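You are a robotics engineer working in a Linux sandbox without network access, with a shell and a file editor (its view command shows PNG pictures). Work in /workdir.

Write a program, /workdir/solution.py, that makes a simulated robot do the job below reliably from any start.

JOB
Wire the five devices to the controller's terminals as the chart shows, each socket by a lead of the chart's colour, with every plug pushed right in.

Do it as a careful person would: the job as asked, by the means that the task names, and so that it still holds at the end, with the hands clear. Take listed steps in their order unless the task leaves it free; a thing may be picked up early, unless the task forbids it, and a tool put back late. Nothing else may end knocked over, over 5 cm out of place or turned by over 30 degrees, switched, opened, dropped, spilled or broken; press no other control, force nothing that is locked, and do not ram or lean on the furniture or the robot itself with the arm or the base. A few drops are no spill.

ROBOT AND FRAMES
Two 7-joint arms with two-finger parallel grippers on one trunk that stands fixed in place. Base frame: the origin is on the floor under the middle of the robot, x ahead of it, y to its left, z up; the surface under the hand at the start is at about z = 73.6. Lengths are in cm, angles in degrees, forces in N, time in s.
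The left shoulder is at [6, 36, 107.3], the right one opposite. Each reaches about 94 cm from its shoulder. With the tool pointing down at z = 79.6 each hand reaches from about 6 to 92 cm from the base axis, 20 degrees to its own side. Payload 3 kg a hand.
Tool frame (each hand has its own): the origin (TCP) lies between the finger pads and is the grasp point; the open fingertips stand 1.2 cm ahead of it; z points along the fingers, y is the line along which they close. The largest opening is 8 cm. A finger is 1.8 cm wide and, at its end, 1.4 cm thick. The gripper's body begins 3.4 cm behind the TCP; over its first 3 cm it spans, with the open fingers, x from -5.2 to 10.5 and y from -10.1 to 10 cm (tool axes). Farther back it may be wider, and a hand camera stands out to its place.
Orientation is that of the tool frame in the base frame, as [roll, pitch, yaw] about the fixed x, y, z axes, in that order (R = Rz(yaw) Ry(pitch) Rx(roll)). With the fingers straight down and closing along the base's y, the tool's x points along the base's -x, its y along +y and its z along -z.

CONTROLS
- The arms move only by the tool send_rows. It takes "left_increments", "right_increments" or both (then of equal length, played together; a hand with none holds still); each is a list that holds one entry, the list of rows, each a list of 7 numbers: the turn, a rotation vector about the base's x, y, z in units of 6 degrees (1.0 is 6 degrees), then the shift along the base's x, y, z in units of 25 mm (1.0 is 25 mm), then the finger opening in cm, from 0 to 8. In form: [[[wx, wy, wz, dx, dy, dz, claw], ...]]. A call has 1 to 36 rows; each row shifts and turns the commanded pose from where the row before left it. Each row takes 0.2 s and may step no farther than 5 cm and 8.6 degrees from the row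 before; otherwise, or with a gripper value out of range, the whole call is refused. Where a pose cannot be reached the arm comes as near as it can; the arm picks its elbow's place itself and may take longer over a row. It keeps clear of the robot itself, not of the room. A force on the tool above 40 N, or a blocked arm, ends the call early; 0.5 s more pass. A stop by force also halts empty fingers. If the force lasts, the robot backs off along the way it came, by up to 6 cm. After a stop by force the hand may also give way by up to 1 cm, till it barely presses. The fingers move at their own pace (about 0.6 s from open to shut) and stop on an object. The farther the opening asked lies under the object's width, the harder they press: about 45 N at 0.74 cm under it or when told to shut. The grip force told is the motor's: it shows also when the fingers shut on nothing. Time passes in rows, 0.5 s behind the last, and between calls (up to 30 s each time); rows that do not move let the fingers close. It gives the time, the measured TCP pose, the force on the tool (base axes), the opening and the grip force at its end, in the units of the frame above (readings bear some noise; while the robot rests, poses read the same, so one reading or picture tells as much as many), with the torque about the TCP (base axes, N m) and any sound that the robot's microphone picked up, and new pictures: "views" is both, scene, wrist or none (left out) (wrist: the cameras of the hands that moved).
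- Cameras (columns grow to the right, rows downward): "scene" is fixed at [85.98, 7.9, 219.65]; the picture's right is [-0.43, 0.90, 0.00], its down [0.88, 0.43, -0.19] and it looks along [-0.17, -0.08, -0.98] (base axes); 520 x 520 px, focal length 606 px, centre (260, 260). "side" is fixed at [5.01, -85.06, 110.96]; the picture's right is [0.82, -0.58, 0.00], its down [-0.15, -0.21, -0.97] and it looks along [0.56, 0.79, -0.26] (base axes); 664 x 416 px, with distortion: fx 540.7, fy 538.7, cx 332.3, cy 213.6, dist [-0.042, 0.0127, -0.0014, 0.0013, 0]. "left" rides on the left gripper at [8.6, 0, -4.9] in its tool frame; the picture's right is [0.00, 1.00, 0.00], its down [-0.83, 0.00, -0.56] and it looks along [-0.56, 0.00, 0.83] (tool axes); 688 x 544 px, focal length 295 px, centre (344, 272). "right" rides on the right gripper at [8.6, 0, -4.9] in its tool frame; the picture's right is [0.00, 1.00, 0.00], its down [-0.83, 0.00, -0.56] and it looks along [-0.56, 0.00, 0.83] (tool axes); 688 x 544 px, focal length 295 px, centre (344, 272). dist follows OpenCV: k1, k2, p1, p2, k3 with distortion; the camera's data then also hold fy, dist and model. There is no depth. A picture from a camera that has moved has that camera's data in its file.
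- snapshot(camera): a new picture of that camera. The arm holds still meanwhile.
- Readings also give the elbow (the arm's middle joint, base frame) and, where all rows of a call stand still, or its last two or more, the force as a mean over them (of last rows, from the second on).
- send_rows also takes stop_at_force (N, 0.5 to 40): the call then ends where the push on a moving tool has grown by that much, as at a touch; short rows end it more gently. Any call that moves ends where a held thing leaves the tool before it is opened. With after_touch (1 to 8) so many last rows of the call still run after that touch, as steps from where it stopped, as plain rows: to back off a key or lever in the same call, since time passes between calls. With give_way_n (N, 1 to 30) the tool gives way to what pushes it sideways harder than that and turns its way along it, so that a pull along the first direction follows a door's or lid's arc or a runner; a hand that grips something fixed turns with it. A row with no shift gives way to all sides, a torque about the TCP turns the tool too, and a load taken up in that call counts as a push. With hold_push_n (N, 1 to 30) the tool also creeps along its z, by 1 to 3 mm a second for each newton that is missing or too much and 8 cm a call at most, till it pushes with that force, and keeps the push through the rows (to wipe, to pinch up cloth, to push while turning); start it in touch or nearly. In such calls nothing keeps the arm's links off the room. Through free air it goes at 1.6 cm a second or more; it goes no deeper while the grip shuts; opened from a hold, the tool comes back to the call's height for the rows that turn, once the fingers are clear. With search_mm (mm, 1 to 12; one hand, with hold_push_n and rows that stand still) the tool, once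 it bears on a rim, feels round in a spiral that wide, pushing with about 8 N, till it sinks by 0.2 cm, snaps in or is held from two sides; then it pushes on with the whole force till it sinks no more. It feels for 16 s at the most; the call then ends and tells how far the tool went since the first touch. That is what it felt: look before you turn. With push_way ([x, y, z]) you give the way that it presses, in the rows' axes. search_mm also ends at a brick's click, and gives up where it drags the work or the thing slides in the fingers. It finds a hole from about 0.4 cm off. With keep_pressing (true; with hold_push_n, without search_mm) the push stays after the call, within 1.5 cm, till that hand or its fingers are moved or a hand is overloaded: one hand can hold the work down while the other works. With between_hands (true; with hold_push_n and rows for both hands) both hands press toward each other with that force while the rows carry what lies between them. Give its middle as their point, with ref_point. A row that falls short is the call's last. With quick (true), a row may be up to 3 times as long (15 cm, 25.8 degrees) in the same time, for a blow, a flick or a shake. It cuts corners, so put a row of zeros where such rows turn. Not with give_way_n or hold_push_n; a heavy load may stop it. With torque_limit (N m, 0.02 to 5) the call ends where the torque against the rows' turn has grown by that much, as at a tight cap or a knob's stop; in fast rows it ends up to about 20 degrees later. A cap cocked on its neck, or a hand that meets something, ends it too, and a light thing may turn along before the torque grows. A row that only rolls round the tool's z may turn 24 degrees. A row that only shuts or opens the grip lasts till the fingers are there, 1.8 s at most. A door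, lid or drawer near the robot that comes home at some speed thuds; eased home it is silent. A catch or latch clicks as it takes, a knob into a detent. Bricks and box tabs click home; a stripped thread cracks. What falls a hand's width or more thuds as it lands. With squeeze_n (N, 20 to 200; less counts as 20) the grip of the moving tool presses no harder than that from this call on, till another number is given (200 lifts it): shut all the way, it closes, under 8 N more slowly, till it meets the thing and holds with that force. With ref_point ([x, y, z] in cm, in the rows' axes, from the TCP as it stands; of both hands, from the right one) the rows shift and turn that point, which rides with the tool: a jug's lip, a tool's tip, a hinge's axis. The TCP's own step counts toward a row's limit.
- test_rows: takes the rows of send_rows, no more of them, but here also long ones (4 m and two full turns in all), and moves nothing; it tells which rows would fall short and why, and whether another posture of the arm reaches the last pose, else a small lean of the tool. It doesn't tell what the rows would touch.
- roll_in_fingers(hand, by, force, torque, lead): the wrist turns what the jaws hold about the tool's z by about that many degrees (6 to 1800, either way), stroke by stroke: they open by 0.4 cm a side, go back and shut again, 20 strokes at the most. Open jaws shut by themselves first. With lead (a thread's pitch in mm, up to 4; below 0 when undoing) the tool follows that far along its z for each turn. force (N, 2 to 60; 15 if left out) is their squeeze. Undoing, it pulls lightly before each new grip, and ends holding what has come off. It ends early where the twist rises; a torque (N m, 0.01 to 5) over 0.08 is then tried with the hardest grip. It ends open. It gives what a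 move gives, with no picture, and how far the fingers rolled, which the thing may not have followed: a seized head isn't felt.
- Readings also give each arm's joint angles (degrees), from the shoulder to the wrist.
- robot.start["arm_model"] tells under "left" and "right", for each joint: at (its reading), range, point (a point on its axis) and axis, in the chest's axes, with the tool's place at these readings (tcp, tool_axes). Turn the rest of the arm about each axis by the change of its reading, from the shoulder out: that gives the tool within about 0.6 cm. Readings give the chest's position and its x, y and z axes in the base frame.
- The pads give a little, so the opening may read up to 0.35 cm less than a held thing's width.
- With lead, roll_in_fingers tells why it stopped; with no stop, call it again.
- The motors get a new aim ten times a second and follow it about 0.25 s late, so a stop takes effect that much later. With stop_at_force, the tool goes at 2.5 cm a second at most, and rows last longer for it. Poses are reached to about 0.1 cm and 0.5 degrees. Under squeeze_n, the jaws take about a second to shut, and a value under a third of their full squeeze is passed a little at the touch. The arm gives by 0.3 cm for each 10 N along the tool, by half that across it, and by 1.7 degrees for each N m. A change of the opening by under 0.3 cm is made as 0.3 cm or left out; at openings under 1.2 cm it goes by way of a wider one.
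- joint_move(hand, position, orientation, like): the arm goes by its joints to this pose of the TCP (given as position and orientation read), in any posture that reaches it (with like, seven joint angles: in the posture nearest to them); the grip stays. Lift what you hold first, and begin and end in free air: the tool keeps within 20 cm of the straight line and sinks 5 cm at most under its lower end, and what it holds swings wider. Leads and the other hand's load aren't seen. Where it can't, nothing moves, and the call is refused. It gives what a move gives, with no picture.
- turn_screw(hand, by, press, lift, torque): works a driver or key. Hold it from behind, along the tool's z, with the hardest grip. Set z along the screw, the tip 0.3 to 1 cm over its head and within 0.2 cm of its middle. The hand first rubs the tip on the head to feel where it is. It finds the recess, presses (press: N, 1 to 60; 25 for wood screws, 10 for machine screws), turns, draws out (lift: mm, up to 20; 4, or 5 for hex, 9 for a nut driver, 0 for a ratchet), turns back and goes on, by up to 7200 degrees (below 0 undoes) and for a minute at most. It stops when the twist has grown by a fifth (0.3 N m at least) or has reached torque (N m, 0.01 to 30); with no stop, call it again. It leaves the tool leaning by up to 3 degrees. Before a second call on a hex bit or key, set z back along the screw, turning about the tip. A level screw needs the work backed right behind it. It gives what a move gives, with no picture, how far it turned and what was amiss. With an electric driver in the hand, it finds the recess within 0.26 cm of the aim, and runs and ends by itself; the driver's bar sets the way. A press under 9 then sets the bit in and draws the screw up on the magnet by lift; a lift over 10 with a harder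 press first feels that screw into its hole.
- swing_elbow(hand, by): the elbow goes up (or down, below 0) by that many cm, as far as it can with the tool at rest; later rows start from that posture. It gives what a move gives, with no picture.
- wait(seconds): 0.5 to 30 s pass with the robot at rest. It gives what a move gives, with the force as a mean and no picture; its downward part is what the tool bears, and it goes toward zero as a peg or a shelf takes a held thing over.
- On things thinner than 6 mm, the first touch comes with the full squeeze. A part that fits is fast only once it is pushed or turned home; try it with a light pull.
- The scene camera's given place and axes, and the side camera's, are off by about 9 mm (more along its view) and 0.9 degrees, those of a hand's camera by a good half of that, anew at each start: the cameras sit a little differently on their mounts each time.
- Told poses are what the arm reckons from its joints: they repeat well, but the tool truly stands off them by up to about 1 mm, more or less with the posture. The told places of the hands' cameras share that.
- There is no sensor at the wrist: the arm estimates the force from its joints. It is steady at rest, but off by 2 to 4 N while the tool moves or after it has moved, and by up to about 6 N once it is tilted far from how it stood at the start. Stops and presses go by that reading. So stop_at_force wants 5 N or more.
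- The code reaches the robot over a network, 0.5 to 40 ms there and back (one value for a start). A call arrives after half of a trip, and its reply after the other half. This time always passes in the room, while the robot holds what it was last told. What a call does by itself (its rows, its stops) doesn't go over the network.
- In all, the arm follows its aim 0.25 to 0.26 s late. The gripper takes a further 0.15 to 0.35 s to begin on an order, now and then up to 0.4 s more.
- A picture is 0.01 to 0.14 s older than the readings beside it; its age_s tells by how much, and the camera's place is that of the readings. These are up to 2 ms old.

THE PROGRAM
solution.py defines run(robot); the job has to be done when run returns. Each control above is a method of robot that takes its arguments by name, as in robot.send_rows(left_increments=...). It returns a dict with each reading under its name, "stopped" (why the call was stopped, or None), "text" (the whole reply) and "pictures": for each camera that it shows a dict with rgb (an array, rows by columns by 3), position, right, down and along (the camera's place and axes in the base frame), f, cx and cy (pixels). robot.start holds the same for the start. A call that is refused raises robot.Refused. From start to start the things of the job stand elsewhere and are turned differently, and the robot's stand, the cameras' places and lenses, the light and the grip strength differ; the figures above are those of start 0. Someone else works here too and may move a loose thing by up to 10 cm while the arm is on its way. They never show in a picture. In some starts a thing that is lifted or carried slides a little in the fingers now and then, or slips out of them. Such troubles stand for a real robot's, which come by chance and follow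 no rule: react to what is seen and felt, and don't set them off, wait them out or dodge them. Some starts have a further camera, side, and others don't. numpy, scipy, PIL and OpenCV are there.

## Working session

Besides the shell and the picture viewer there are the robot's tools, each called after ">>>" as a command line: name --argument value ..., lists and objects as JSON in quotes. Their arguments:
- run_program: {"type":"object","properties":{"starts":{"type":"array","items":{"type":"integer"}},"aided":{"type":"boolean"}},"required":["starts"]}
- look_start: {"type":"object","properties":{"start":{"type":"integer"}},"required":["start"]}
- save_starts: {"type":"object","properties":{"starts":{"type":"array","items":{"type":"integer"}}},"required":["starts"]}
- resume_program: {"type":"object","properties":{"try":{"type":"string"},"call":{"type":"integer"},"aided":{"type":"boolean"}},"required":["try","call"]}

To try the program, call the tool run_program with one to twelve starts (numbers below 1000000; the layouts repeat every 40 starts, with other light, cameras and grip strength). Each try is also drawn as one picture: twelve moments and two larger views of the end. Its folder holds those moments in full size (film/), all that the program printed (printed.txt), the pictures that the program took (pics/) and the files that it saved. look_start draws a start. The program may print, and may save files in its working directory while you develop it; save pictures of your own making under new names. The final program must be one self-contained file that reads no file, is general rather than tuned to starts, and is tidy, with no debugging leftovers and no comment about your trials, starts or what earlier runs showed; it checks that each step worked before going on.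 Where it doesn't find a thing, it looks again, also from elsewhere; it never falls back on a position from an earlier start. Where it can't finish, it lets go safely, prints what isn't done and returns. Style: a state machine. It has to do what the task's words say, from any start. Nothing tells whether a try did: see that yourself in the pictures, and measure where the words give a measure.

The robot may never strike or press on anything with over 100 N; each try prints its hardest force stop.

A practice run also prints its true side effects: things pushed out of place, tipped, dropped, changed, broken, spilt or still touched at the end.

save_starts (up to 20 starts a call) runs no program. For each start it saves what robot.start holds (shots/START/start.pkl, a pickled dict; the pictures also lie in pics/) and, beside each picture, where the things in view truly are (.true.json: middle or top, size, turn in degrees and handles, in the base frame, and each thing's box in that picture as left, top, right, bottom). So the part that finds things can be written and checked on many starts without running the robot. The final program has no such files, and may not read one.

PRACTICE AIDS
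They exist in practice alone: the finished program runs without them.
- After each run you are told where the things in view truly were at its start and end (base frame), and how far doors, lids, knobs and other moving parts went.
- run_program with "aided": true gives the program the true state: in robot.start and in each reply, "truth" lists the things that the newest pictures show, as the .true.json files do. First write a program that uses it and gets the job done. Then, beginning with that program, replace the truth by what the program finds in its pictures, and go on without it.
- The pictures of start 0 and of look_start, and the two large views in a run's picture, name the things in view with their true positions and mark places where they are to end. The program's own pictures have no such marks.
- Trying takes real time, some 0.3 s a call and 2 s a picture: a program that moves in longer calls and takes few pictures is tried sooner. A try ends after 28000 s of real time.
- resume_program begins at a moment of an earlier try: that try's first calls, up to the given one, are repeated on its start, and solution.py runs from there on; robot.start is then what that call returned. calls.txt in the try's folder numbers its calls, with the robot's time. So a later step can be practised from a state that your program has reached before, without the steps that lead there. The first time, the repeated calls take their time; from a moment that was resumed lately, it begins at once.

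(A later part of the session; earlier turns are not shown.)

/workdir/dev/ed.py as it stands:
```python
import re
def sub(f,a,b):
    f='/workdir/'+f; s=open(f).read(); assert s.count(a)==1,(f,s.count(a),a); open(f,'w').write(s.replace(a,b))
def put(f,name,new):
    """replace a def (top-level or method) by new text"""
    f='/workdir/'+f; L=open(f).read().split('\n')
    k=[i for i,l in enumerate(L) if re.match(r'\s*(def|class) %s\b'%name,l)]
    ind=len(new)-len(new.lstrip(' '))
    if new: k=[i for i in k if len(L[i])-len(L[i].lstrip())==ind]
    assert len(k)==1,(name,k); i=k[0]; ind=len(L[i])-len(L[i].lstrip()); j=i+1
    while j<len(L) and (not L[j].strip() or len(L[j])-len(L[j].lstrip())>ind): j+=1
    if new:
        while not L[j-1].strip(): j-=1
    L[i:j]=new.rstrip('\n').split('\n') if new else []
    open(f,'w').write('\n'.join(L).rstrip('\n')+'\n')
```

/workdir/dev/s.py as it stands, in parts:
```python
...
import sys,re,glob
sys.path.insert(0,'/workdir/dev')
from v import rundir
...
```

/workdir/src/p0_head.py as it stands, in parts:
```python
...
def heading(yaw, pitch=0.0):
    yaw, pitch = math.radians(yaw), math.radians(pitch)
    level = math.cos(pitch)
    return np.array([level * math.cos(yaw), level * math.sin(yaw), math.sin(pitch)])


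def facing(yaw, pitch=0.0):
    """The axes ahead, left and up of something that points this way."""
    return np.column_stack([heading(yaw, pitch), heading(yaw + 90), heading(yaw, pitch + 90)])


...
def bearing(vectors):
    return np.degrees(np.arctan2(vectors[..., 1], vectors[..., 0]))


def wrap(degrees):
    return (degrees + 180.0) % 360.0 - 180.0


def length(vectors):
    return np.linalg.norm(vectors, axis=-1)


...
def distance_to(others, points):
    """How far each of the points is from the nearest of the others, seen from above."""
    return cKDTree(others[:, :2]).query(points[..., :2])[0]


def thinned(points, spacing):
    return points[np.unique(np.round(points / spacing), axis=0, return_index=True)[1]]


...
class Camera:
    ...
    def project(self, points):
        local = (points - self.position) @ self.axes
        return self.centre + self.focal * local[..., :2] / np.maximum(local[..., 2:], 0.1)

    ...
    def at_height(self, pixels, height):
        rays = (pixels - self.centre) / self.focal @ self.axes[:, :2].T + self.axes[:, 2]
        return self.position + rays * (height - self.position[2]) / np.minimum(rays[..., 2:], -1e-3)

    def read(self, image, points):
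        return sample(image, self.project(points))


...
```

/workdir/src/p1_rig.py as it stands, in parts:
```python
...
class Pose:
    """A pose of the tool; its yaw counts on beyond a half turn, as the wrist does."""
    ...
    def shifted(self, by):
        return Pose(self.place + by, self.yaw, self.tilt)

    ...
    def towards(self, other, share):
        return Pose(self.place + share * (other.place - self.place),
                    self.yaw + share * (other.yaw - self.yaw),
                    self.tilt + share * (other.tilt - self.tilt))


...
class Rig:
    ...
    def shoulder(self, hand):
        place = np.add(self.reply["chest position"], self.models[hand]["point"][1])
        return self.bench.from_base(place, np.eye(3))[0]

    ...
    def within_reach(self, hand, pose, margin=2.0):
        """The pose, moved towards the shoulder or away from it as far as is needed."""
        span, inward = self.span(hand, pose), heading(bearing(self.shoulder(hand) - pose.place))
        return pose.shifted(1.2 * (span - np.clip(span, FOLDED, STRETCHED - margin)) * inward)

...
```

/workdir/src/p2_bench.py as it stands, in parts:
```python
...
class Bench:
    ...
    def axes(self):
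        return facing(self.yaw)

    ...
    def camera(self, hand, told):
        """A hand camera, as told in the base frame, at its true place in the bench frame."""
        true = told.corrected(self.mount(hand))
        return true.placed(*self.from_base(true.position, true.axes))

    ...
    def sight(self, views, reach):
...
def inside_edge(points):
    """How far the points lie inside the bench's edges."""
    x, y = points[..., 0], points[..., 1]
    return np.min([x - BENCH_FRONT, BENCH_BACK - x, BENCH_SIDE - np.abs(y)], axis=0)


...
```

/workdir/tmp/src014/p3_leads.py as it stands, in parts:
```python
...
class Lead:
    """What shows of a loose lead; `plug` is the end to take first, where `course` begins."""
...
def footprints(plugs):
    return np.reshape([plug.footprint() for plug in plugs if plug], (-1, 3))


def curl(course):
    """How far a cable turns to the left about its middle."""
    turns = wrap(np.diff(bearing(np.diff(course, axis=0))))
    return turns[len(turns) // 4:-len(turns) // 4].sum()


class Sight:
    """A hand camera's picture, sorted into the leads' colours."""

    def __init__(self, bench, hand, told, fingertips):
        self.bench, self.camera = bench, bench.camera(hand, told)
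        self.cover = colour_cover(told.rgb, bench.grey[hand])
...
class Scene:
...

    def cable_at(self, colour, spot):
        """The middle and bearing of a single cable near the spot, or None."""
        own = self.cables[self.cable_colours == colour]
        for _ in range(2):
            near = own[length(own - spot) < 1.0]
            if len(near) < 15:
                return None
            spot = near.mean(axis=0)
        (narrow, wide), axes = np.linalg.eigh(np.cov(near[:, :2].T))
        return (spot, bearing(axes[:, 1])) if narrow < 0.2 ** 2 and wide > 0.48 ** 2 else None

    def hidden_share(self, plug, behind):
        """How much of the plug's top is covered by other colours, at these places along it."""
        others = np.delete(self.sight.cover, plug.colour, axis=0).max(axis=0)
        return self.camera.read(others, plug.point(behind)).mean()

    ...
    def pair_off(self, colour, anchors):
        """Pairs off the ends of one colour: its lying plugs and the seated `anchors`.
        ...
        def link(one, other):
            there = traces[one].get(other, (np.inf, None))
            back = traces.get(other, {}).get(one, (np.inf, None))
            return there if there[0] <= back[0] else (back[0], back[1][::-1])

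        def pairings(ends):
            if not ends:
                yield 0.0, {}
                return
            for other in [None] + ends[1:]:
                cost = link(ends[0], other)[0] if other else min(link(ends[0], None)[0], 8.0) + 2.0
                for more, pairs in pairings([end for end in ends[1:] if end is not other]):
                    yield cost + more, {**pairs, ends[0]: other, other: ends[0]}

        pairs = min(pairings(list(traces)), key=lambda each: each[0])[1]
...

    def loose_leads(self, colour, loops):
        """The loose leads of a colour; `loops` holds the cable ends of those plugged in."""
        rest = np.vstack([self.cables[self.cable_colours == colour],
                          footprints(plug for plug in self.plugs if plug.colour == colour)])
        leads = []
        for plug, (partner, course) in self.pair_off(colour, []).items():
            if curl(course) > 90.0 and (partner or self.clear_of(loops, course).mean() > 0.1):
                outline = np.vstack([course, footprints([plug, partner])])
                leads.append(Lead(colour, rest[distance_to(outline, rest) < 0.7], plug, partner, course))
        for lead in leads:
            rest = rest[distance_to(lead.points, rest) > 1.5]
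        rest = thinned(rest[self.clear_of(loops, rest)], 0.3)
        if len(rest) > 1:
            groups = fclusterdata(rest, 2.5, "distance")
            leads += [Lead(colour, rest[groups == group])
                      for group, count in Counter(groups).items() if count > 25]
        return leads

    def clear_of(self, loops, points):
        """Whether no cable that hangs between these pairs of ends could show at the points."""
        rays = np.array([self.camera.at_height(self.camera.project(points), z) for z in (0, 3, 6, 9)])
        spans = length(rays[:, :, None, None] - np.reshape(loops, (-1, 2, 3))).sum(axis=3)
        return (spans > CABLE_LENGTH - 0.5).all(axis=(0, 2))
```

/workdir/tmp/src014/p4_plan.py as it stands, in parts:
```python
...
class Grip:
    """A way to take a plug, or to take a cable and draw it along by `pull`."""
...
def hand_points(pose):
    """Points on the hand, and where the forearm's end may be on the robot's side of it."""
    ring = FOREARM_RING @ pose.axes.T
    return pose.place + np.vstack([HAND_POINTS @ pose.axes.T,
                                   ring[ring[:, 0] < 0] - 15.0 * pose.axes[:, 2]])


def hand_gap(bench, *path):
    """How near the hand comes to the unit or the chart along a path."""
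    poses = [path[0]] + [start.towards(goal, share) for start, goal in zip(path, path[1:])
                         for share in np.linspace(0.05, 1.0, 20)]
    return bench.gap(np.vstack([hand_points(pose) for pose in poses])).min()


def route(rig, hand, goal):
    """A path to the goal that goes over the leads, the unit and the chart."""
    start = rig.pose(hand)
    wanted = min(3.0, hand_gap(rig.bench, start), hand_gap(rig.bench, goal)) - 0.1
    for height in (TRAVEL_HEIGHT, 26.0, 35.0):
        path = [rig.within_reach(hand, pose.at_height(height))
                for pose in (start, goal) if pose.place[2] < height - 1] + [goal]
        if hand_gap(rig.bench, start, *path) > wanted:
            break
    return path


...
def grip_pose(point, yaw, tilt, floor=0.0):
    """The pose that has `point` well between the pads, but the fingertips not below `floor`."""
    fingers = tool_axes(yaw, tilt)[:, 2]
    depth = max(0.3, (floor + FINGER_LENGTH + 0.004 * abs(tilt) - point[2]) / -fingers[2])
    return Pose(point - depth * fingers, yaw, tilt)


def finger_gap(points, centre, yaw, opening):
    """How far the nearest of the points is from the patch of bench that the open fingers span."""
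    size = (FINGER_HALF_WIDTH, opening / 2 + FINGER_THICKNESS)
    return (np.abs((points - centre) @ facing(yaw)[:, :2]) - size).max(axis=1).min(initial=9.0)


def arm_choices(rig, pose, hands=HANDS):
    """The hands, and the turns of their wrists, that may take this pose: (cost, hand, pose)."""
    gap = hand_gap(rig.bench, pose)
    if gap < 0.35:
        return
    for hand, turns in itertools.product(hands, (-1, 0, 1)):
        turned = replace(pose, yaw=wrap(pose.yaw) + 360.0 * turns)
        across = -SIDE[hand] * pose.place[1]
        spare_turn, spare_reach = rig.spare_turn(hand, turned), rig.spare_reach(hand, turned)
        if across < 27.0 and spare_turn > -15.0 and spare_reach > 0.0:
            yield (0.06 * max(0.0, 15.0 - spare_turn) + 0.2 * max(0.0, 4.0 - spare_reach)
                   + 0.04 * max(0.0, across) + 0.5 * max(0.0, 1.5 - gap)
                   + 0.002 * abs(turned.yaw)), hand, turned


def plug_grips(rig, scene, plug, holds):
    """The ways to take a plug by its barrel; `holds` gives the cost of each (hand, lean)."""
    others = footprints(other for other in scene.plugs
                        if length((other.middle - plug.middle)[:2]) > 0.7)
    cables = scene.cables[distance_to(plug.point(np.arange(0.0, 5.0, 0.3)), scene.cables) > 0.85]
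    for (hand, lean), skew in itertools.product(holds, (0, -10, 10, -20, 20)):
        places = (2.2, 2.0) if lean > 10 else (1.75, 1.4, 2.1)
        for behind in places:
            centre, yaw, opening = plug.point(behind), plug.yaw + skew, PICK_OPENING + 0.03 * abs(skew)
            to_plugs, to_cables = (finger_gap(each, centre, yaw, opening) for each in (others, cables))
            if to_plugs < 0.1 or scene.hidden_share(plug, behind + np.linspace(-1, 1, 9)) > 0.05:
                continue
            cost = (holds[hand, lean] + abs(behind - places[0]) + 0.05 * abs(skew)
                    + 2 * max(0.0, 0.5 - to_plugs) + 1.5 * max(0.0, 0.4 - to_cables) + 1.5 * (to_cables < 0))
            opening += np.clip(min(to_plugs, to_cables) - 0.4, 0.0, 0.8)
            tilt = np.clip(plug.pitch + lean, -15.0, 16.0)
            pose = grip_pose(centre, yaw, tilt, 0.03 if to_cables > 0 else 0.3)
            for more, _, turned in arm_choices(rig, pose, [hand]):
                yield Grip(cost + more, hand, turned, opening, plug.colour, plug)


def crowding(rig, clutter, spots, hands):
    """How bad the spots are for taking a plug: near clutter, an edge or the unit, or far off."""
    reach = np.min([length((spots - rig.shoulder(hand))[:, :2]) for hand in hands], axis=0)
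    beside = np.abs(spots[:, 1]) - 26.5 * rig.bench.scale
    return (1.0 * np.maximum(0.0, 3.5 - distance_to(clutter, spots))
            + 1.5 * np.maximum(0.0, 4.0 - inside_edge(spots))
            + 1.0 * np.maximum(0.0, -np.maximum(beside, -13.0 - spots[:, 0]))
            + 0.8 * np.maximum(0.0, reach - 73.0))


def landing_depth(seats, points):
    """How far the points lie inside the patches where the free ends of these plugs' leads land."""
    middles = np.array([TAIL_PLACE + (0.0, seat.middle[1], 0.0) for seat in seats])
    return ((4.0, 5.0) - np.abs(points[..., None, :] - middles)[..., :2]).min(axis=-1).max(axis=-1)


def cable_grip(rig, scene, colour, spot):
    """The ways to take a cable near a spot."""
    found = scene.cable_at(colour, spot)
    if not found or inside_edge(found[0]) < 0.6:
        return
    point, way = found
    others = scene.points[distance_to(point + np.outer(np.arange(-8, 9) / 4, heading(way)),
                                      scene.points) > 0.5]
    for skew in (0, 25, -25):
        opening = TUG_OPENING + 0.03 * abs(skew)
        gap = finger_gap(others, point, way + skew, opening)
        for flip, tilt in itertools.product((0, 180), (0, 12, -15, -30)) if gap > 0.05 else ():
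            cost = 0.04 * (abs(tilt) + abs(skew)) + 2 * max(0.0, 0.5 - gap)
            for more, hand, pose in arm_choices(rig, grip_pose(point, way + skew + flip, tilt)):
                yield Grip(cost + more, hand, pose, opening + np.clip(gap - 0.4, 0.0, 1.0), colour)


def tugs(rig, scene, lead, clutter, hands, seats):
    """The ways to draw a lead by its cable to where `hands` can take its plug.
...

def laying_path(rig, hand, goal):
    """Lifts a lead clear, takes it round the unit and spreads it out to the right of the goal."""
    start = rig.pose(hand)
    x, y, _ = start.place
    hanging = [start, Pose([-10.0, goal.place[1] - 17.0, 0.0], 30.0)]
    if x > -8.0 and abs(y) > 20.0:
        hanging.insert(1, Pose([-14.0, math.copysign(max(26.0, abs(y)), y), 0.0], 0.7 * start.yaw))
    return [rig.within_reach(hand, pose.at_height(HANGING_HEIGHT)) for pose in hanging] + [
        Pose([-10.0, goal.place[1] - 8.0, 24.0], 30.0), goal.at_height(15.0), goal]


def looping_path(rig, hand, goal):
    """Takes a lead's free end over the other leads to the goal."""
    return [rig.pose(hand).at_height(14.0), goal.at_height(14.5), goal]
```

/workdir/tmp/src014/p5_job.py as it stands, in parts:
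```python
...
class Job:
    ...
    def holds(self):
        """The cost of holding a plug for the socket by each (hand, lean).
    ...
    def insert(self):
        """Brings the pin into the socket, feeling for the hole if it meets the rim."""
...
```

```bash
cd /workdir && cat > tmp/e2.py <<'E'
import sys; sys.path.insert(0,'/workdir/dev')
from ed import *
f='src/p3_leads.py'
put(f,'curl','''def curl(course):
    """How far a cable turns to the left about its middle."""
    turns = wrap(np.diff(bearing(np.diff(course, axis=0))))
    quarter = len(turns) // 4
    return turns[quarter:-quarter].sum()


def landing_place(seat):
    """Where a lead's free end is laid when its first plug goes to this seat."""
    return TAIL_PLACE + (0.0, seat.middle[1], 0.0)
''')
put(f,'cable_at','')
sub(f,'''                cost = link(ends[0], other)[0] if other else min(link(ends[0], None)[0], 8.0) + 2.0
''','''                cost = link(ends[0], other)[0] if other else min(link(ends[0], None)[0], 8.0) + 2.0
                if other and ends[0] in anchors:
                    cost += 0.6 * max(0.0, length(other.middle - landing_place(ends[0])) - 5.0)
''')
put(f,'loose_leads','''    def loose_leads(self, colour, anchors, loops):
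        """The loose leads of a colour.

        Of those that are plugged in, `anchors` holds the single plugs and `loops` the pairs.
        """
        rest = np.vstack([self.cables[self.cable_colours == colour],
                          footprints(plug for plug in self.plugs if plug.colour == colour)])
        leads = []
        for plug, (partner, course) in self.pair_off(colour, anchors).items():
            outline = np.vstack([course, footprints([plug, partner])])
            if plug in anchors or partner in anchors:
                rest = rest[distance_to(outline, rest) > 1.0]
            elif (curl(course) > 0.0 if partner else
                  curl(course) > 90.0 and self.clear_of(loops, course).mean() > 0.1):
                points = rest[distance_to(outline, rest) < 0.7]
                leads += [Lead(colour, points, plug, partner, course)] if len(points) else []
        for lead in leads:
            rest = rest[distance_to(lead.points, rest) > 1.5]
        rest = thinned(rest[self.clear_of(loops, rest)], 0.3)
        if len(rest) > 1:
            groups = fclusterdata(rest, 2.5, "distance")
            leads += [Lead(colour, rest[groups == group])
                      for group, count in Counter(groups).items() if count > 25]
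        return leads
''')
put(f,'clear_of','''    def clear_of(self, loops, points):
        """Whether no cable that hangs between these pairs of plugs could show at the points."""
        pixels = self.camera.project(points)
        rays = np.array([self.camera.at_height(pixels, height) for height in (0, 3, 6, 9)])
        ends = np.reshape([[plug.point(PLUG_END) for plug in pair] for pair in loops], (-1, 2, 3))
        spans = length(rays[:, :, None, None] - ends).sum(axis=3)
        return (spans > CABLE_LENGTH - 0.5).all(axis=(0, 2))
''')

f='src/p4_plan.py'
put(f,'onward','''    def above(self, distance=HOVER):
        return self.pose.shifted(-distance * self.pose.axes[:, 2])

    def onward(self):
        """Where the hand draws a cable once it has shut."""
        lifted = self.pose.at_height(TUG_HEIGHT)
        return [lifted, lifted.shifted(self.pull), self.pose.shifted(self.pull + 0.6 * UP)]

    def path(self):
        """The hand's way from above the grip till it is clear of the bench again."""
        if self.plug:
            return [self.pose]
        return [self.pose, *self.onward(), self.above().shifted(self.pull)]
''')
put(f,'hand_gap','''def poses_along(path):
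    return [path[0]] + [start.towards(goal, share) for start, goal in zip(path, path[1:])
                        for share in np.linspace(0.05, 1.0, 20)]


def hand_gap(bench, *path):
    """How near the hand comes to the unit or the chart along a path."""
    return bench.gap(np.vstack([hand_points(pose) for pose in poses_along(path)])).min()
''')
put(f,'route','''def route(rig, hand, goal):
    """A path to the goal that goes over the leads, the unit and the chart, and round the shoulder."""
    start = rig.pose(hand)
    wanted = min(3.0, hand_gap(rig.bench, start), hand_gap(rig.bench, goal)) - 0.1
    for height in (TRAVEL_HEIGHT, 26.0, 35.0):
        first, last = (pose.at_height(max(height, pose.place[2])) for pose in (start, goal))
        path = [rig.within_reach(hand, first.towards(last, k / 3)) for k in range(4)] + [goal]
        if hand_gap(rig.bench, start, *path) > wanted:
            break
    return path
''')
put(f,'arm_choices','''def reach_cost(rig, hand, pose):
    span = rig.span(hand, pose)
    return (0.3 * max(0.0, FOLDED - span) + 0.2 * max(0.0, span - STRETCHED + 4.0)
            if span < STRETCHED else np.inf)


def arm_choices(rig, pose, hands):
    """The hands, and the turns of their wrists, that may take this pose: (cost, hand, pose)."""
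    gap = hand_gap(rig.bench, pose)
    for hand, turns in itertools.product(hands, (-1, 0, 1)) if gap > 0.35 else ():
        turned = replace(pose, yaw=wrap(pose.yaw) + 360.0 * turns)
        across, spare_turn = -SIDE[hand] * pose.place[1], rig.spare_turn(hand, turned)
        if across < 27.0 and spare_turn > -15.0:
            cost = (reach_cost(rig, hand, turned) + 0.06 * max(0.0, 15.0 - spare_turn)
                    + 0.04 * max(0.0, across) + 0.5 * max(0.0, 1.5 - gap) + 0.002 * abs(turned.yaw))
            if cost < np.inf:
                yield cost, hand, turned
''')
put(f,'plug_grips','''def plug_grips(rig, scene, plug, holds):
    """The ways to take a plug by its barrel.

    `holds` gives a cost for each hand, lean of the hand and place behind the barrel's front.
    """
    others = footprints(other for other in scene.plugs
                        if length((other.middle - plug.middle)[:2]) > 0.7)
    cables = scene.cables[distance_to(plug.point(np.arange(0.0, 5.0, 0.3)), scene.cables) > 0.85]
    for behind, skew in itertools.product(BARREL_GRIPS, (0, -10, 10, -20, 20)):
        centre, yaw, opening = plug.point(behind), plug.yaw + skew, PICK_OPENING + 0.03 * abs(skew)
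        to_plugs, to_cables = (finger_gap(each, centre, yaw, opening) for each in (others, cables))
        if to_plugs < 0.1 or scene.hidden_share(plug, behind + np.linspace(-1, 1, 9)) > 0.05:
            continue
        cost = (0.05 * abs(skew) + 2 * max(0.0, 0.5 - to_plugs)
                + 1.5 * max(0.0, 0.4 - to_cables) + 1.5 * (to_cables < 0))
        opening += np.clip(min(to_plugs, to_cables) - 0.4, 0.0, 0.8)
        for lean in LEANS:
            tilt = np.clip(plug.pitch + lean, -15.0, 16.0)
            pose = grip_pose(centre, yaw, tilt, 0.17 if to_cables > 0 else 0.3)
            for more, hand, turned in arm_choices(rig, pose, HANDS):
                yield Grip(cost + more + holds[hand, lean, behind], hand, turned, opening,
                           plug.colour, plug)
''')
put(f,'crowding','''def crowding(rig, clutter, spots, hands):
    """How bad the spots are for taking a plug: near clutter, an edge or the unit, or hard to reach."""
    reach = np.min([length((spots - rig.shoulder(hand))[:, :2]) for hand in hands], axis=0)
    beside = np.abs(spots[:, 1]) - 26.5 * rig.bench.scale
    return (1.0 * np.maximum(0.0, 3.5 - distance_to(clutter, spots))
            + 1.5 * np.maximum(0.0, 4.0 - inside_edge(spots))
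            + 1.0 * np.maximum(0.0, -np.maximum(beside, -13.0 - spots[:, 0]))
            + 0.8 * np.maximum(0.0, reach - 73.0) + 0.4 * np.maximum(0.0, 35.0 - reach))
''')
put(f,'landing_depth','''def landing_depth(seat, points):
    """How far the points reach into the patch where the free end of this plug's lead lands."""
    return ((4.0, 5.0) - np.abs(points - landing_place(seat))[..., :2]).min(axis=-1).max(axis=-1)
''')
put(f,'cable_grip','''def straddles(scene, colour, spot):
    """The ways to set the fingers either side of a cable at a spot: (cost, yaw, opening)."""
    near = length(scene.points - spot) < 4.5
    kinds = np.pad(scene.cable_colours, (0, len(near) - len(scene.cables)), constant_values=-1)[near]
    for yaw in range(0, 180, 15):
        along, across = ((scene.points[near] - spot) @ facing(yaw)[:, :2]).T
        ways = []
        for opening in np.arange(TUG_OPENING, 4.5, 0.5):
            beyond, inside = np.abs(along) - FINGER_HALF_WIDTH, opening / 2 - np.abs(across)
            gap = np.max([beyond, inside, -inside - FINGER_THICKNESS], axis=0).min()
            between = (beyond < 0) & (inside > 0)
            own = between & (kinds == colour)
            if gap > 0.1 and own.any() and np.ptp(along[own]) > 1.5 and kinds[between].min() >= 0:
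                ways.append((2.0 * max(0.0, 0.5 - gap) + 0.6 * max(0.0, 0.9 - gap)
                             + 0.15 * (opening - TUG_OPENING) + 1.5 * np.abs(across[own]).mean()
                             + 3.0 * (between.sum() > own.sum() + 3) - 0.3, yaw, opening))
        if ways:
            yield min(ways)


def cable_grips(rig, scene, colour, spot, hands=HANDS):
    """The best few ways to take a cable near a spot."""
    own = scene.cables[(scene.cable_colours == colour) & (length(scene.cables - spot) < 0.5)]
    if len(own) < 6 or inside_edge(spot) < 0.6:
        return []
    point, grips = own.mean(axis=0), []
    for cost, yaw, opening in sorted(straddles(scene, colour, point)):
        if len(grips) > 2 and cost > grips[2].cost:
            break
        for flip, tilt in itertools.product((0, 180), (0, 12, -15, -30)):
            pose = grip_pose(point, yaw + flip, tilt, 0.03)
            grips += [Grip(cost + more + 0.04 * abs(tilt), hand, turned, opening, colour)
                      for more, hand, turned in arm_choices(rig, pose, hands)]
        grips.sort(key=lambda grip: grip.cost)
    return grips[:3]


def with_pull(rig, grip, pull, cost):
    """The grip with a pull and its further cost; endless if the hand has no room for it."""
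    end = grip.pose.shifted(pull)
    cost += reach_cost(rig, grip.hand, end) if hand_gap(rig.bench, end) > 0.5 else np.inf
    return replace(grip, cost=grip.cost + cost, pull=pull)
''')
put(f,'tugs','''def tugs(rig, scene, lead, clutter, hands, seats=()):
    """The ways to draw a lead by its cable to where `hands` can take its plug.

    The lead keeps its shape, but a plug lags sideways, the more the farther it is from the
    fingers. With `seats`, the aim is rather to keep it off their landing places, the first above all.
    """
    clutter = clutter[distance_to(lead.points, clutter) > 0.8]
    pulls = np.array([distance * heading(yaw) for distance in (4, 7, 10, 14, 19, 25)
                      for yaw in range(0, 360, 15)])
    body = thinned(lead.points, 1.5)
    moved = body + pulls[:, None]
    swept = body + np.multiply.outer((0.25, 0.5, 0.75, 1.0), pulls)[:, :, None]
    costs = (0.04 * length(pulls) + 1.5 * np.maximum(0.0, 2.0 - inside_edge(moved)).max(axis=1)
             + 0.5 * length(pulls) * (distance_to(clutter, swept) < 0.8).mean(axis=(0, 2))
             + 4.0 * (distance_to(clutter, moved) < 1.2).mean(axis=1)
             + 2.0 * np.maximum(0.0, -rig.bench.gap(swept + 0.5 * UP)).max(axis=(0, 2)))
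    for weight, seat in zip((2.0, 0.5, 0.25), seats):
        costs += weight * np.clip(landing_depth(seat, moved) + 0.5, 0.0, 3.0)
    for spot in thinned(lead.points, 1.0):
        if lead.plug:
            share = length(lead.course - spot).argmin() / len(lead.course)
            left = heading(lead.plug.yaw + 90)
            lag = np.outer(np.clip(pulls @ left, -6.0, 6.0), left)
            ends = lead.plug.middle + pulls - min(1.0, 1.6 * share) * lag
            more = (crowding(rig, clutter, ends, hands) + 2.5 * share
                    + 5.0 * scene.camera.read(scene.sight.glare, ends)
                    + 0.15 * np.maximum(0.0, pulls @ heading(lead.plug.yaw)))
            if lead.partner:
                others = lead.partner.middle + pulls - min(1.0, 1.6 - 1.6 * share) * lag
                more += 1.2 * np.maximum(0.0, 5.0 - (ends - others) @ left)
        else:
            ends = body.mean(axis=0) + pulls
            more = (0.5 * crowding(rig, clutter, ends, hands) + 2.0 * (length(pulls) < 6.0)
                    + 8.0 * scene.camera.read(scene.sight.glare, moved).mean(axis=1)
                    + 1.5 - 0.15 * (pulls / length(pulls)[:, None]) @ (spot - body.mean(axis=0)))
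        totals = 2.5 + costs + (0.3 if seats else 1.0) * more
        for grip in cable_grips(rig, scene, lead.colour, spot):
            yield from (with_pull(rig, grip, pulls[k], totals[k]) for k in np.argsort(totals)[:4])
''')
put(f,'laying_path','''def laying_path(rig, hand, goal):
    """Lifts a lead clear, takes it round the unit and spreads it out to the right of the goal."""
    start = rig.pose(hand)
    x, y, _ = start.place
    hanging = [start, Pose([-10.0, goal.place[1] - 17.0, 0.0], 30.0)]
    if x > -8.0 and abs(y) > 20.0:
        hanging.insert(1, Pose([-14.0, math.copysign(max(26.0, abs(y)), y), 0.0], 0.7 * start.yaw))
    return [pose.at_height(HANGING_HEIGHT) for pose in hanging] + [
        Pose([-10.0, goal.place[1] - 8.0, 24.0], 30.0), goal.at_height(15.0)]
''')
put(f,'looping_path','''def looping_path(rig, hand, goal):
    """Takes a lead's free end over the other leads to above the goal."""
    return [rig.pose(hand).at_height(14.0), goal.at_height(14.5)]
''')
E
python3 tmp/e2.py; python3 dev/s.py -b 14 | cut -c1-150 | awk '/^#/{n=0} {n++; if(n<=14) print}' | head -150
```

```text
# 014_start1
  D2/1 CLE 113 FIN TUGr11 117
  D2/2 CLE 126 FIN GRAr8 130 CAR ALI 136 INS PRE PUS SLIP144 UNP CAR ALI 159 SET
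  D3/1 CLE 217 FIN 219 221 TUGl20 224 FORCE227
  D3/2 CLE 231 FIN 233 235 238 GRAr17 241 CAR ALI 248 INS * srch PRE REL
  D4/1 CLE 282 FIN 284 TUGl16 287
  D4/2 CLE 295 FIN 297 GRAl18 300 CAR FAR305 SET FAR306
  D4/3 CLE 312 FIN GRAr6 316 CAR ALI 322 INS srch PRE PUS SLIP333 UNP CAR ALI 351 INS PRE PUS * REL
  D5/1 CLE 398 FIN 400 402 405 TUGl16 408
  D5/2 CLE FAR415 417 FIN FAR418 420 FAR421 423 FAR425 426 t t t t t t t t t t t t t t t t t t t t t t t t t FAR452 453 t t t t t t t t t t t t t t t 
  D5/7 CLE FAR479 481 FIN FAR482 484 FAR485 487 FAR489 490 t t t t t t t t t t t t t t t t t t t t t t t t t FAR516 517 t t t t t t t t t t t t t t t 
  D5/12 CLE FAR543 545 FIN FAR546 548 FAR549 551 FAR553 554 t t t t t t t t t t t t t t t t t t t t t t t t t FAR580 581 t t t t t t t t t t t t t t t
  D6/1 CLE FAR607 609 FIN FAR610 612 FAR613 615 FAR616 GRAr16 FAR618 620 CAR ALI 627 INS PRE * REL
  T5/1 FIN FAR639 641 FAR642 GRAr0 FAR644 646 CAR ALI 652 INS PRE * REL
# 014_start10
  D0/1 CLE 24 FIN TUGl13 27
  D0/2 CLE 35 FIN TUGl13 38
  D0/3 CLE 46 FIN GRAl14 49 CAR ALI 56 INS * srch PRE REL
  D3/1 CLE 198 FIN GRAr13 202 CAR ALI 208 INS * srch PRE REL
  D4/1 CLE 243 FIN 245 247 GRAl16 250 CAR ALI 257 INS PRE PUS UNP CAR ALI 281 INS PRE PUS UNP CAR ALI 306 INS PRE PUS UNP CAR ALI 330 INS PRE PUS UNP 
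  D7/1 CLE 947 FIN 949 951 TUGr21 954
  D7/2 CLE 962 FIN 964 966 TUGr22 969
  D9/1 CLE 1092 FIN 1094 1096 1099 TUGl19 1102
  D9/2 CLE 1111 FIN 1113 1115 1118 GRAl18 1121 CAR FAR1126 SET FAR1127 FAR1128
  T9/1 INS 1177 1179 1181 1184 1186 1188 FIN
# 014_start13
  D0/1 CLE 24 FIN TUGl13 27
  D0/2 CLE 35 FIN TUGl11 38
  D0/3 CLE 46 FIN TUGl16 49
  D0/4 CLE 57 FIN TUGl17 60
  D0/5 CLE 68 FIN 70 TUGl21 73
  D1/1 CLE 130 FIN GRAr11 134 CAR SET
  D1/2 CLE 145 FIN GRAl3 148 CAR ALI 154 INS PRE PUS UNP CAR ALI 184 INS srch PRE * REL
  D2/1 CLE 220 FIN TUGr15 224
  D2/2 CLE 233 FIN GRAr12 237 CAR SET
  D2/3 CLE 249 FIN GRAl3 252 CAR ALI 259 INS ALI 270 INS ALI 281 INS ALI SET
  D2/4 CLE 297 FIN GRAl2 300 CAR ALI 306 INS PRE PUS UNP
  D2/5 CLE 331 FIN GRAl5 334 CAR ALI 340 INS srch PRE PUS UNP
  T4/1 FIN 389 GRAl0 392 CAR ALI 398 INS PRE PUS UNP CAR ALI 426 INS PRE PUS UNP CAR ALI 457 INS PRE * REL
# 014_start2
  T0/1 FIN 47 GRAl0 50 CAR ALI 56 SET
  D1/1 CLE 82 FIN GRAl9 85 CAR ALI 91 INS PRE PUS UNP CAR ALI 124 INS PRE PUS UNP FORCE151 CAR FORCE152
  D1/2 CLE 156 FIN TUGl13 159
  D1/3 CLE 166 FIN TUGl13 169
  D1/4 CLE 176 FIN TUGl13 179 FORCE183
  D1/5 CLE 187 FIN TUGl17 190
  D1/6 CLE 192 FIN TUGl15 195
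  D1/7 CLE 197 FIN TUGl15 200
  D1/8 CLE 202 FIN TUGl15 205
  D1/9 CLE 207 FIN TUGl16 210
  D1/10 CLE 212 FIN TUGl16 215
  D1/11 CLE 217 FIN TUGl15 220
  D1/12 CLE 222 FIN TUGl15 225
# 014_start20
  D0/1 CLE 72 FIN TUGl15 75
  D0/2 CLE 83 FIN TUGl16 86
  D0/3 CLE 94 FIN TUGl17 97
  D1/1 CLE 148 FIN TUGr12 152
  D1/2 CLE 161 FIN t GRAl10 167 FAR168 FAR169
  D1/3 CLE 174 FIN TUGr11 178
  T2/1 FIN 222 224 UNP POP229 CAR ALI 232 INS PRE * REL
  T2/2 FIN 244 246 UNP POP251 CAR ALI 254 INS PRE * REL
  T2/3 FIN 266 268 UNP POP273 CAR ALI 276 INS PRE * REL
  T2/4 FIN 288 290 UNP POP295 CAR ALI 298 INS * srch PRE REL
  T2/5 FIN 308 310 UNP POP315 CAR ALI 318 INS PRE * REL
  T2/6 FIN 329 331 UNP POP336 CAR ALI 339 INS PRE * REL
  D5/1 CLE 518 FIN 520 522 525 TUGl15 528
# 014_start23
  D0/1 CLE 24 TUGl2 27
  D0/2 CLE 35 FIN TUGl16 38
  D1/1 CLE 88 FIN TUGl14 91
  D2/1 CLE 147 FIN GRAr7 151 FORCE153 CAR ALI 157 INS PRE PUS SLIP166 UNP CAR ALI 181 INS ALI 192 INS ALI 203 INS ALI SET
  D4/1 CLE 315 FIN 317 319 TUGl25 322
  D4/2 CLE 330 FIN 332 GRAl21 335 CAR ALI 342 INS PRE PUS SLIP350 UNP CAR ALI 367 INS PRE PUS UNP CAR ALI 390 INS PRE PUS UNP CAR ALI 415 INS PRE PUS 
  D5/1 CLE 506 FIN TUGr16 509
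  D7/1 CLE 609 FIN 611 613 GRAr17 616 CAR ALI 623 INS PRE PUS SLIP631 * REL
  D8/1 CLE 662 FIN 664 666 669 TUGl16 672
  D8/2 CLE 681 FIN 683 685 688 GRAl15 691 CAR FAR695 CRASHTraceback
# 014_start3
  D1/1 CLE 68 FIN TUGl16 71
  D1/2 CLE 79 FIN GRAl17 82 CAR ALI 89 INS PRE PUS UNP CAR ALI 122 SET
  T2/1 FIN 151 GRAl0 154 CAR SLIP158 THUD158
  D2/1 CLE 185 FIN GRAr10 189 CAR ALI 195 INS PRE PUS UNP CAR ALI 221 INS PRE PUS UNP CAR ALI 245 INS srch PRE PUS UNP CAR ALI 271 INS srch PRE PUS UN
  T7/1 FIN 357 GRAr0 361 CAR ALI 367 INS srch ALI 380 INS srch PRE * REL
  T5/1 FIN 524 GRAl0 528 CAR ALI 534 SET
  D8/1 CLE 627 FIN 629 631 634 GRAl12 637 CAR ALI 644 INS PRE PUS UNP CAR ALI 667 INS srch PRE PUS UNP CAR ALI 690 INS PRE PUS UNP CAR ALI 713 INS ALI
  D8/2 CLE 914 FIN GRAr7 917 CAR ALI 923 INS PRE PUS UNP CAR ALI 951 INS PRE PUS UNP
  D9/1 CLE 1029 FIN 1031 1033 TUGr24 1036
  T9/1 FIN 1071 GRAr0 1074 CAR ALI 1080 INS srch PRE PUS UNP CAR ALI 1113 INS PRE * REL
  T9/1 INS 1128 1130 1132 1135 1137 1139 FIN
# 014_start4
  D0/1 CLE 24 FIN TUGl13 27
  D0/2 CLE 35 FIN TUGl11 38
  D0/3 CLE 46 FIN TUGl9 49
  D0/4 CLE 57 FIN TUGl9 60
  D0/5 CLE 68 FIN TUGl9 71
  T0/1 FIN 101 GRAl0 104 CAR ALI 110 INS * srch PRE REL
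  D1/1 CLE 120 FIN GRAr7 124 CAR ALI 130 INS PRE PUS UNP CAR ALI 166 INS PRE * REL
  D2/1 CLE 201 FIN GRAr9 205 CAR ALI 211 INS srch PRE PUS UNP CAR ALI 238 INS PRE PUS UNP CAR ALI 266 INS srch PRE PUS UNP CAR ALI 293 INS PRE PUS UNP
  D2/2 CLE 359 FIN GRAl3 362 FORCE364 CAR ALI 368 INS PRE PUS * REL
  D4/1 CLE 469 FIN 471 473 GRAl16 476 CAR ALI 483 INS PRE PUS UNP CAR ALI 507 INS PRE PUS UNP CAR ALI 535 INS PRE PUS UNP CAR ALI 563 INS PRE PUS UNP 
  D8/1 CLE 776 FIN 778 780 783 TUGl14 786
  D8/2 CLE 795 FIN 797 799 802 GRAl16 805 CAR FAR809 CRASHTraceback
# 014_start5
  D0/1 CLE 24 FIN TUGl14 27
  D0/2 CLE 35 FIN TUGl5 38
  D2/1 CLE 138 FIN GRAr10 142 FORCE145 CAR SLIP146 THUD146
  D2/2 CLE 151 FIN GRAr9 155 CAR ALI 161 INS PRE PUS UNP CAR ALI 187 SET
  D4/1 CLE 293 TUGr5 297
  D4/2 CLE 306 FIN 308 310 TUGl20 313
  D4/3 CLE 321 FIN 323 325 GRAl19 328 CAR ALI 335 SET
  D4/4 CLE 341 FIN GRAr2 345 CAR ALI 352 INS PRE PUS UNP
  D7/1 CLE 518 FIN GRAr14 521 CAR ALI 527 INS PRE PUS SLIP537 * REL
  D8/1 CLE 565 FIN 567 569 572 GRAl16 575 CAR ALI 582 INS PRE PUS SLIP590 * REL
  T9/1 INS 669 671 673 676 678 680 FIN
# 014_start6
  D0/1 CLE 24 TUGl5 27 FORCE29
  D0/2 CLE 35 FIN TUGl10 38
  D3/1 CLE 186 FIN GRAl13 189 CAR FAR193 CRASHTraceback
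# 014_start7
  T0/1 FIN 46 GRAl0 49 CAR ALI 55 INS * srch PRE REL
  T2/1 FIN 91 GRAl0 94 CAR ALI 100 SET
  T2/2 FIN 106 GRAl0 109 CAR ALI 115 INS srch PRE PUS UNP CAR ALI 148 INS PRE * REL
  D2/1 CLE 163 FIN TUGr11 167
  D3/1 CLE 227 TUGr17 231
  D3/2 CLE 240 FIN TUGr19 244
  D3/3 CLE 253 FIN 255 TUGl17 258
  D4/1 CLE 323 FIN 325 327 GRAl18 330 CAR SLIP334 THUD334
  D4/2 CLE 338 FIN 340 342 GRAl18 345 CAR ALI 352 INS PRE PUS SLIP361 UNP CAR ALI 377 INS PRE PUS * REL
  D5/1 CLE 415 FIN 417 419 422 424 TUGr17 428
  D5/2 CLE 430 FIN 432 434 437 439 TUGr17 443
  D5/3 CLE 445 FIN 447 449 452 454 TUGr17 458
  D5/4 CLE 460 FIN 462 464 467 469 TUGr17 473
# 014_start8
  D0/1 CLE 24 FIN TUGl14 27
  D1/1 CLE 79 FIN TUGr11 83
  D1/2 CLE FAR90 92 FIN t t t t t t t t t t t t t t t t t t t t t t t t FAR118 t FAR120 122 FAR123 TUGl12 FAR125 127
  D1/3 CLE FAR134 136 FIN t t t t t t t t t t t t t t t t t t t t t t t t FAR162 t FAR164 166 FAR167 GRAl10 FAR169 171 CAR ALI 178 INS PRE * REL
  T2/1 FIN FAR190 192 FAR193 GRAl0 FAR195 197 CAR ALI 203 INS PRE * REL
  D2/1 CLE FAR214 216 FIN FAR217 GRAl14 FAR219 221 CAR ALI 228 INS PRE PUS SLIP236 * REL
  T4/1 FIN FAR243 245 t t t t t t FAR253 GRAl1 FAR255 257 CAR ALI 263 INS PRE * REL
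  D3/1 CLE FAR278 280 t t t t t t t t t t t t t t t t t t t t t t t t t FIN t t t t t t t t t t t t t t t t t t t t t t t t t FAR332 334 FAR335 TUGl12
  D3/2 CLE FAR346 348 t t t t t t t t t t t t t t t t t t t t t t t t t FIN t t t t t t t t t t t t t t t t t t t t t t t t t FAR400 402 FAR403 GRAl15
  T7/1 FIN FAR428 430 t t t t t t t t t t t t t t t t t t FAR450 GRAl1 FAR452 454 CAR FAR458 SET
  T7/2 FIN FAR463 FAR464 465 t t t t t t t t t t t t t t t t t t t t FAR487 GRAl1 FAR489 491 CAR FAR495 SET
  T7/3 FIN FAR500 FAR501 502 t t t t t t t t t t t t t FAR517 GRAl2 FAR519 521 CAR FAR525 SET
  T7/4 FIN FAR530 FAR531 532 t t t t t t t t t t t FAR545 FAR547 548 UNP FAR549 POP554 CAR ALI 557 INS PRE * REL
```

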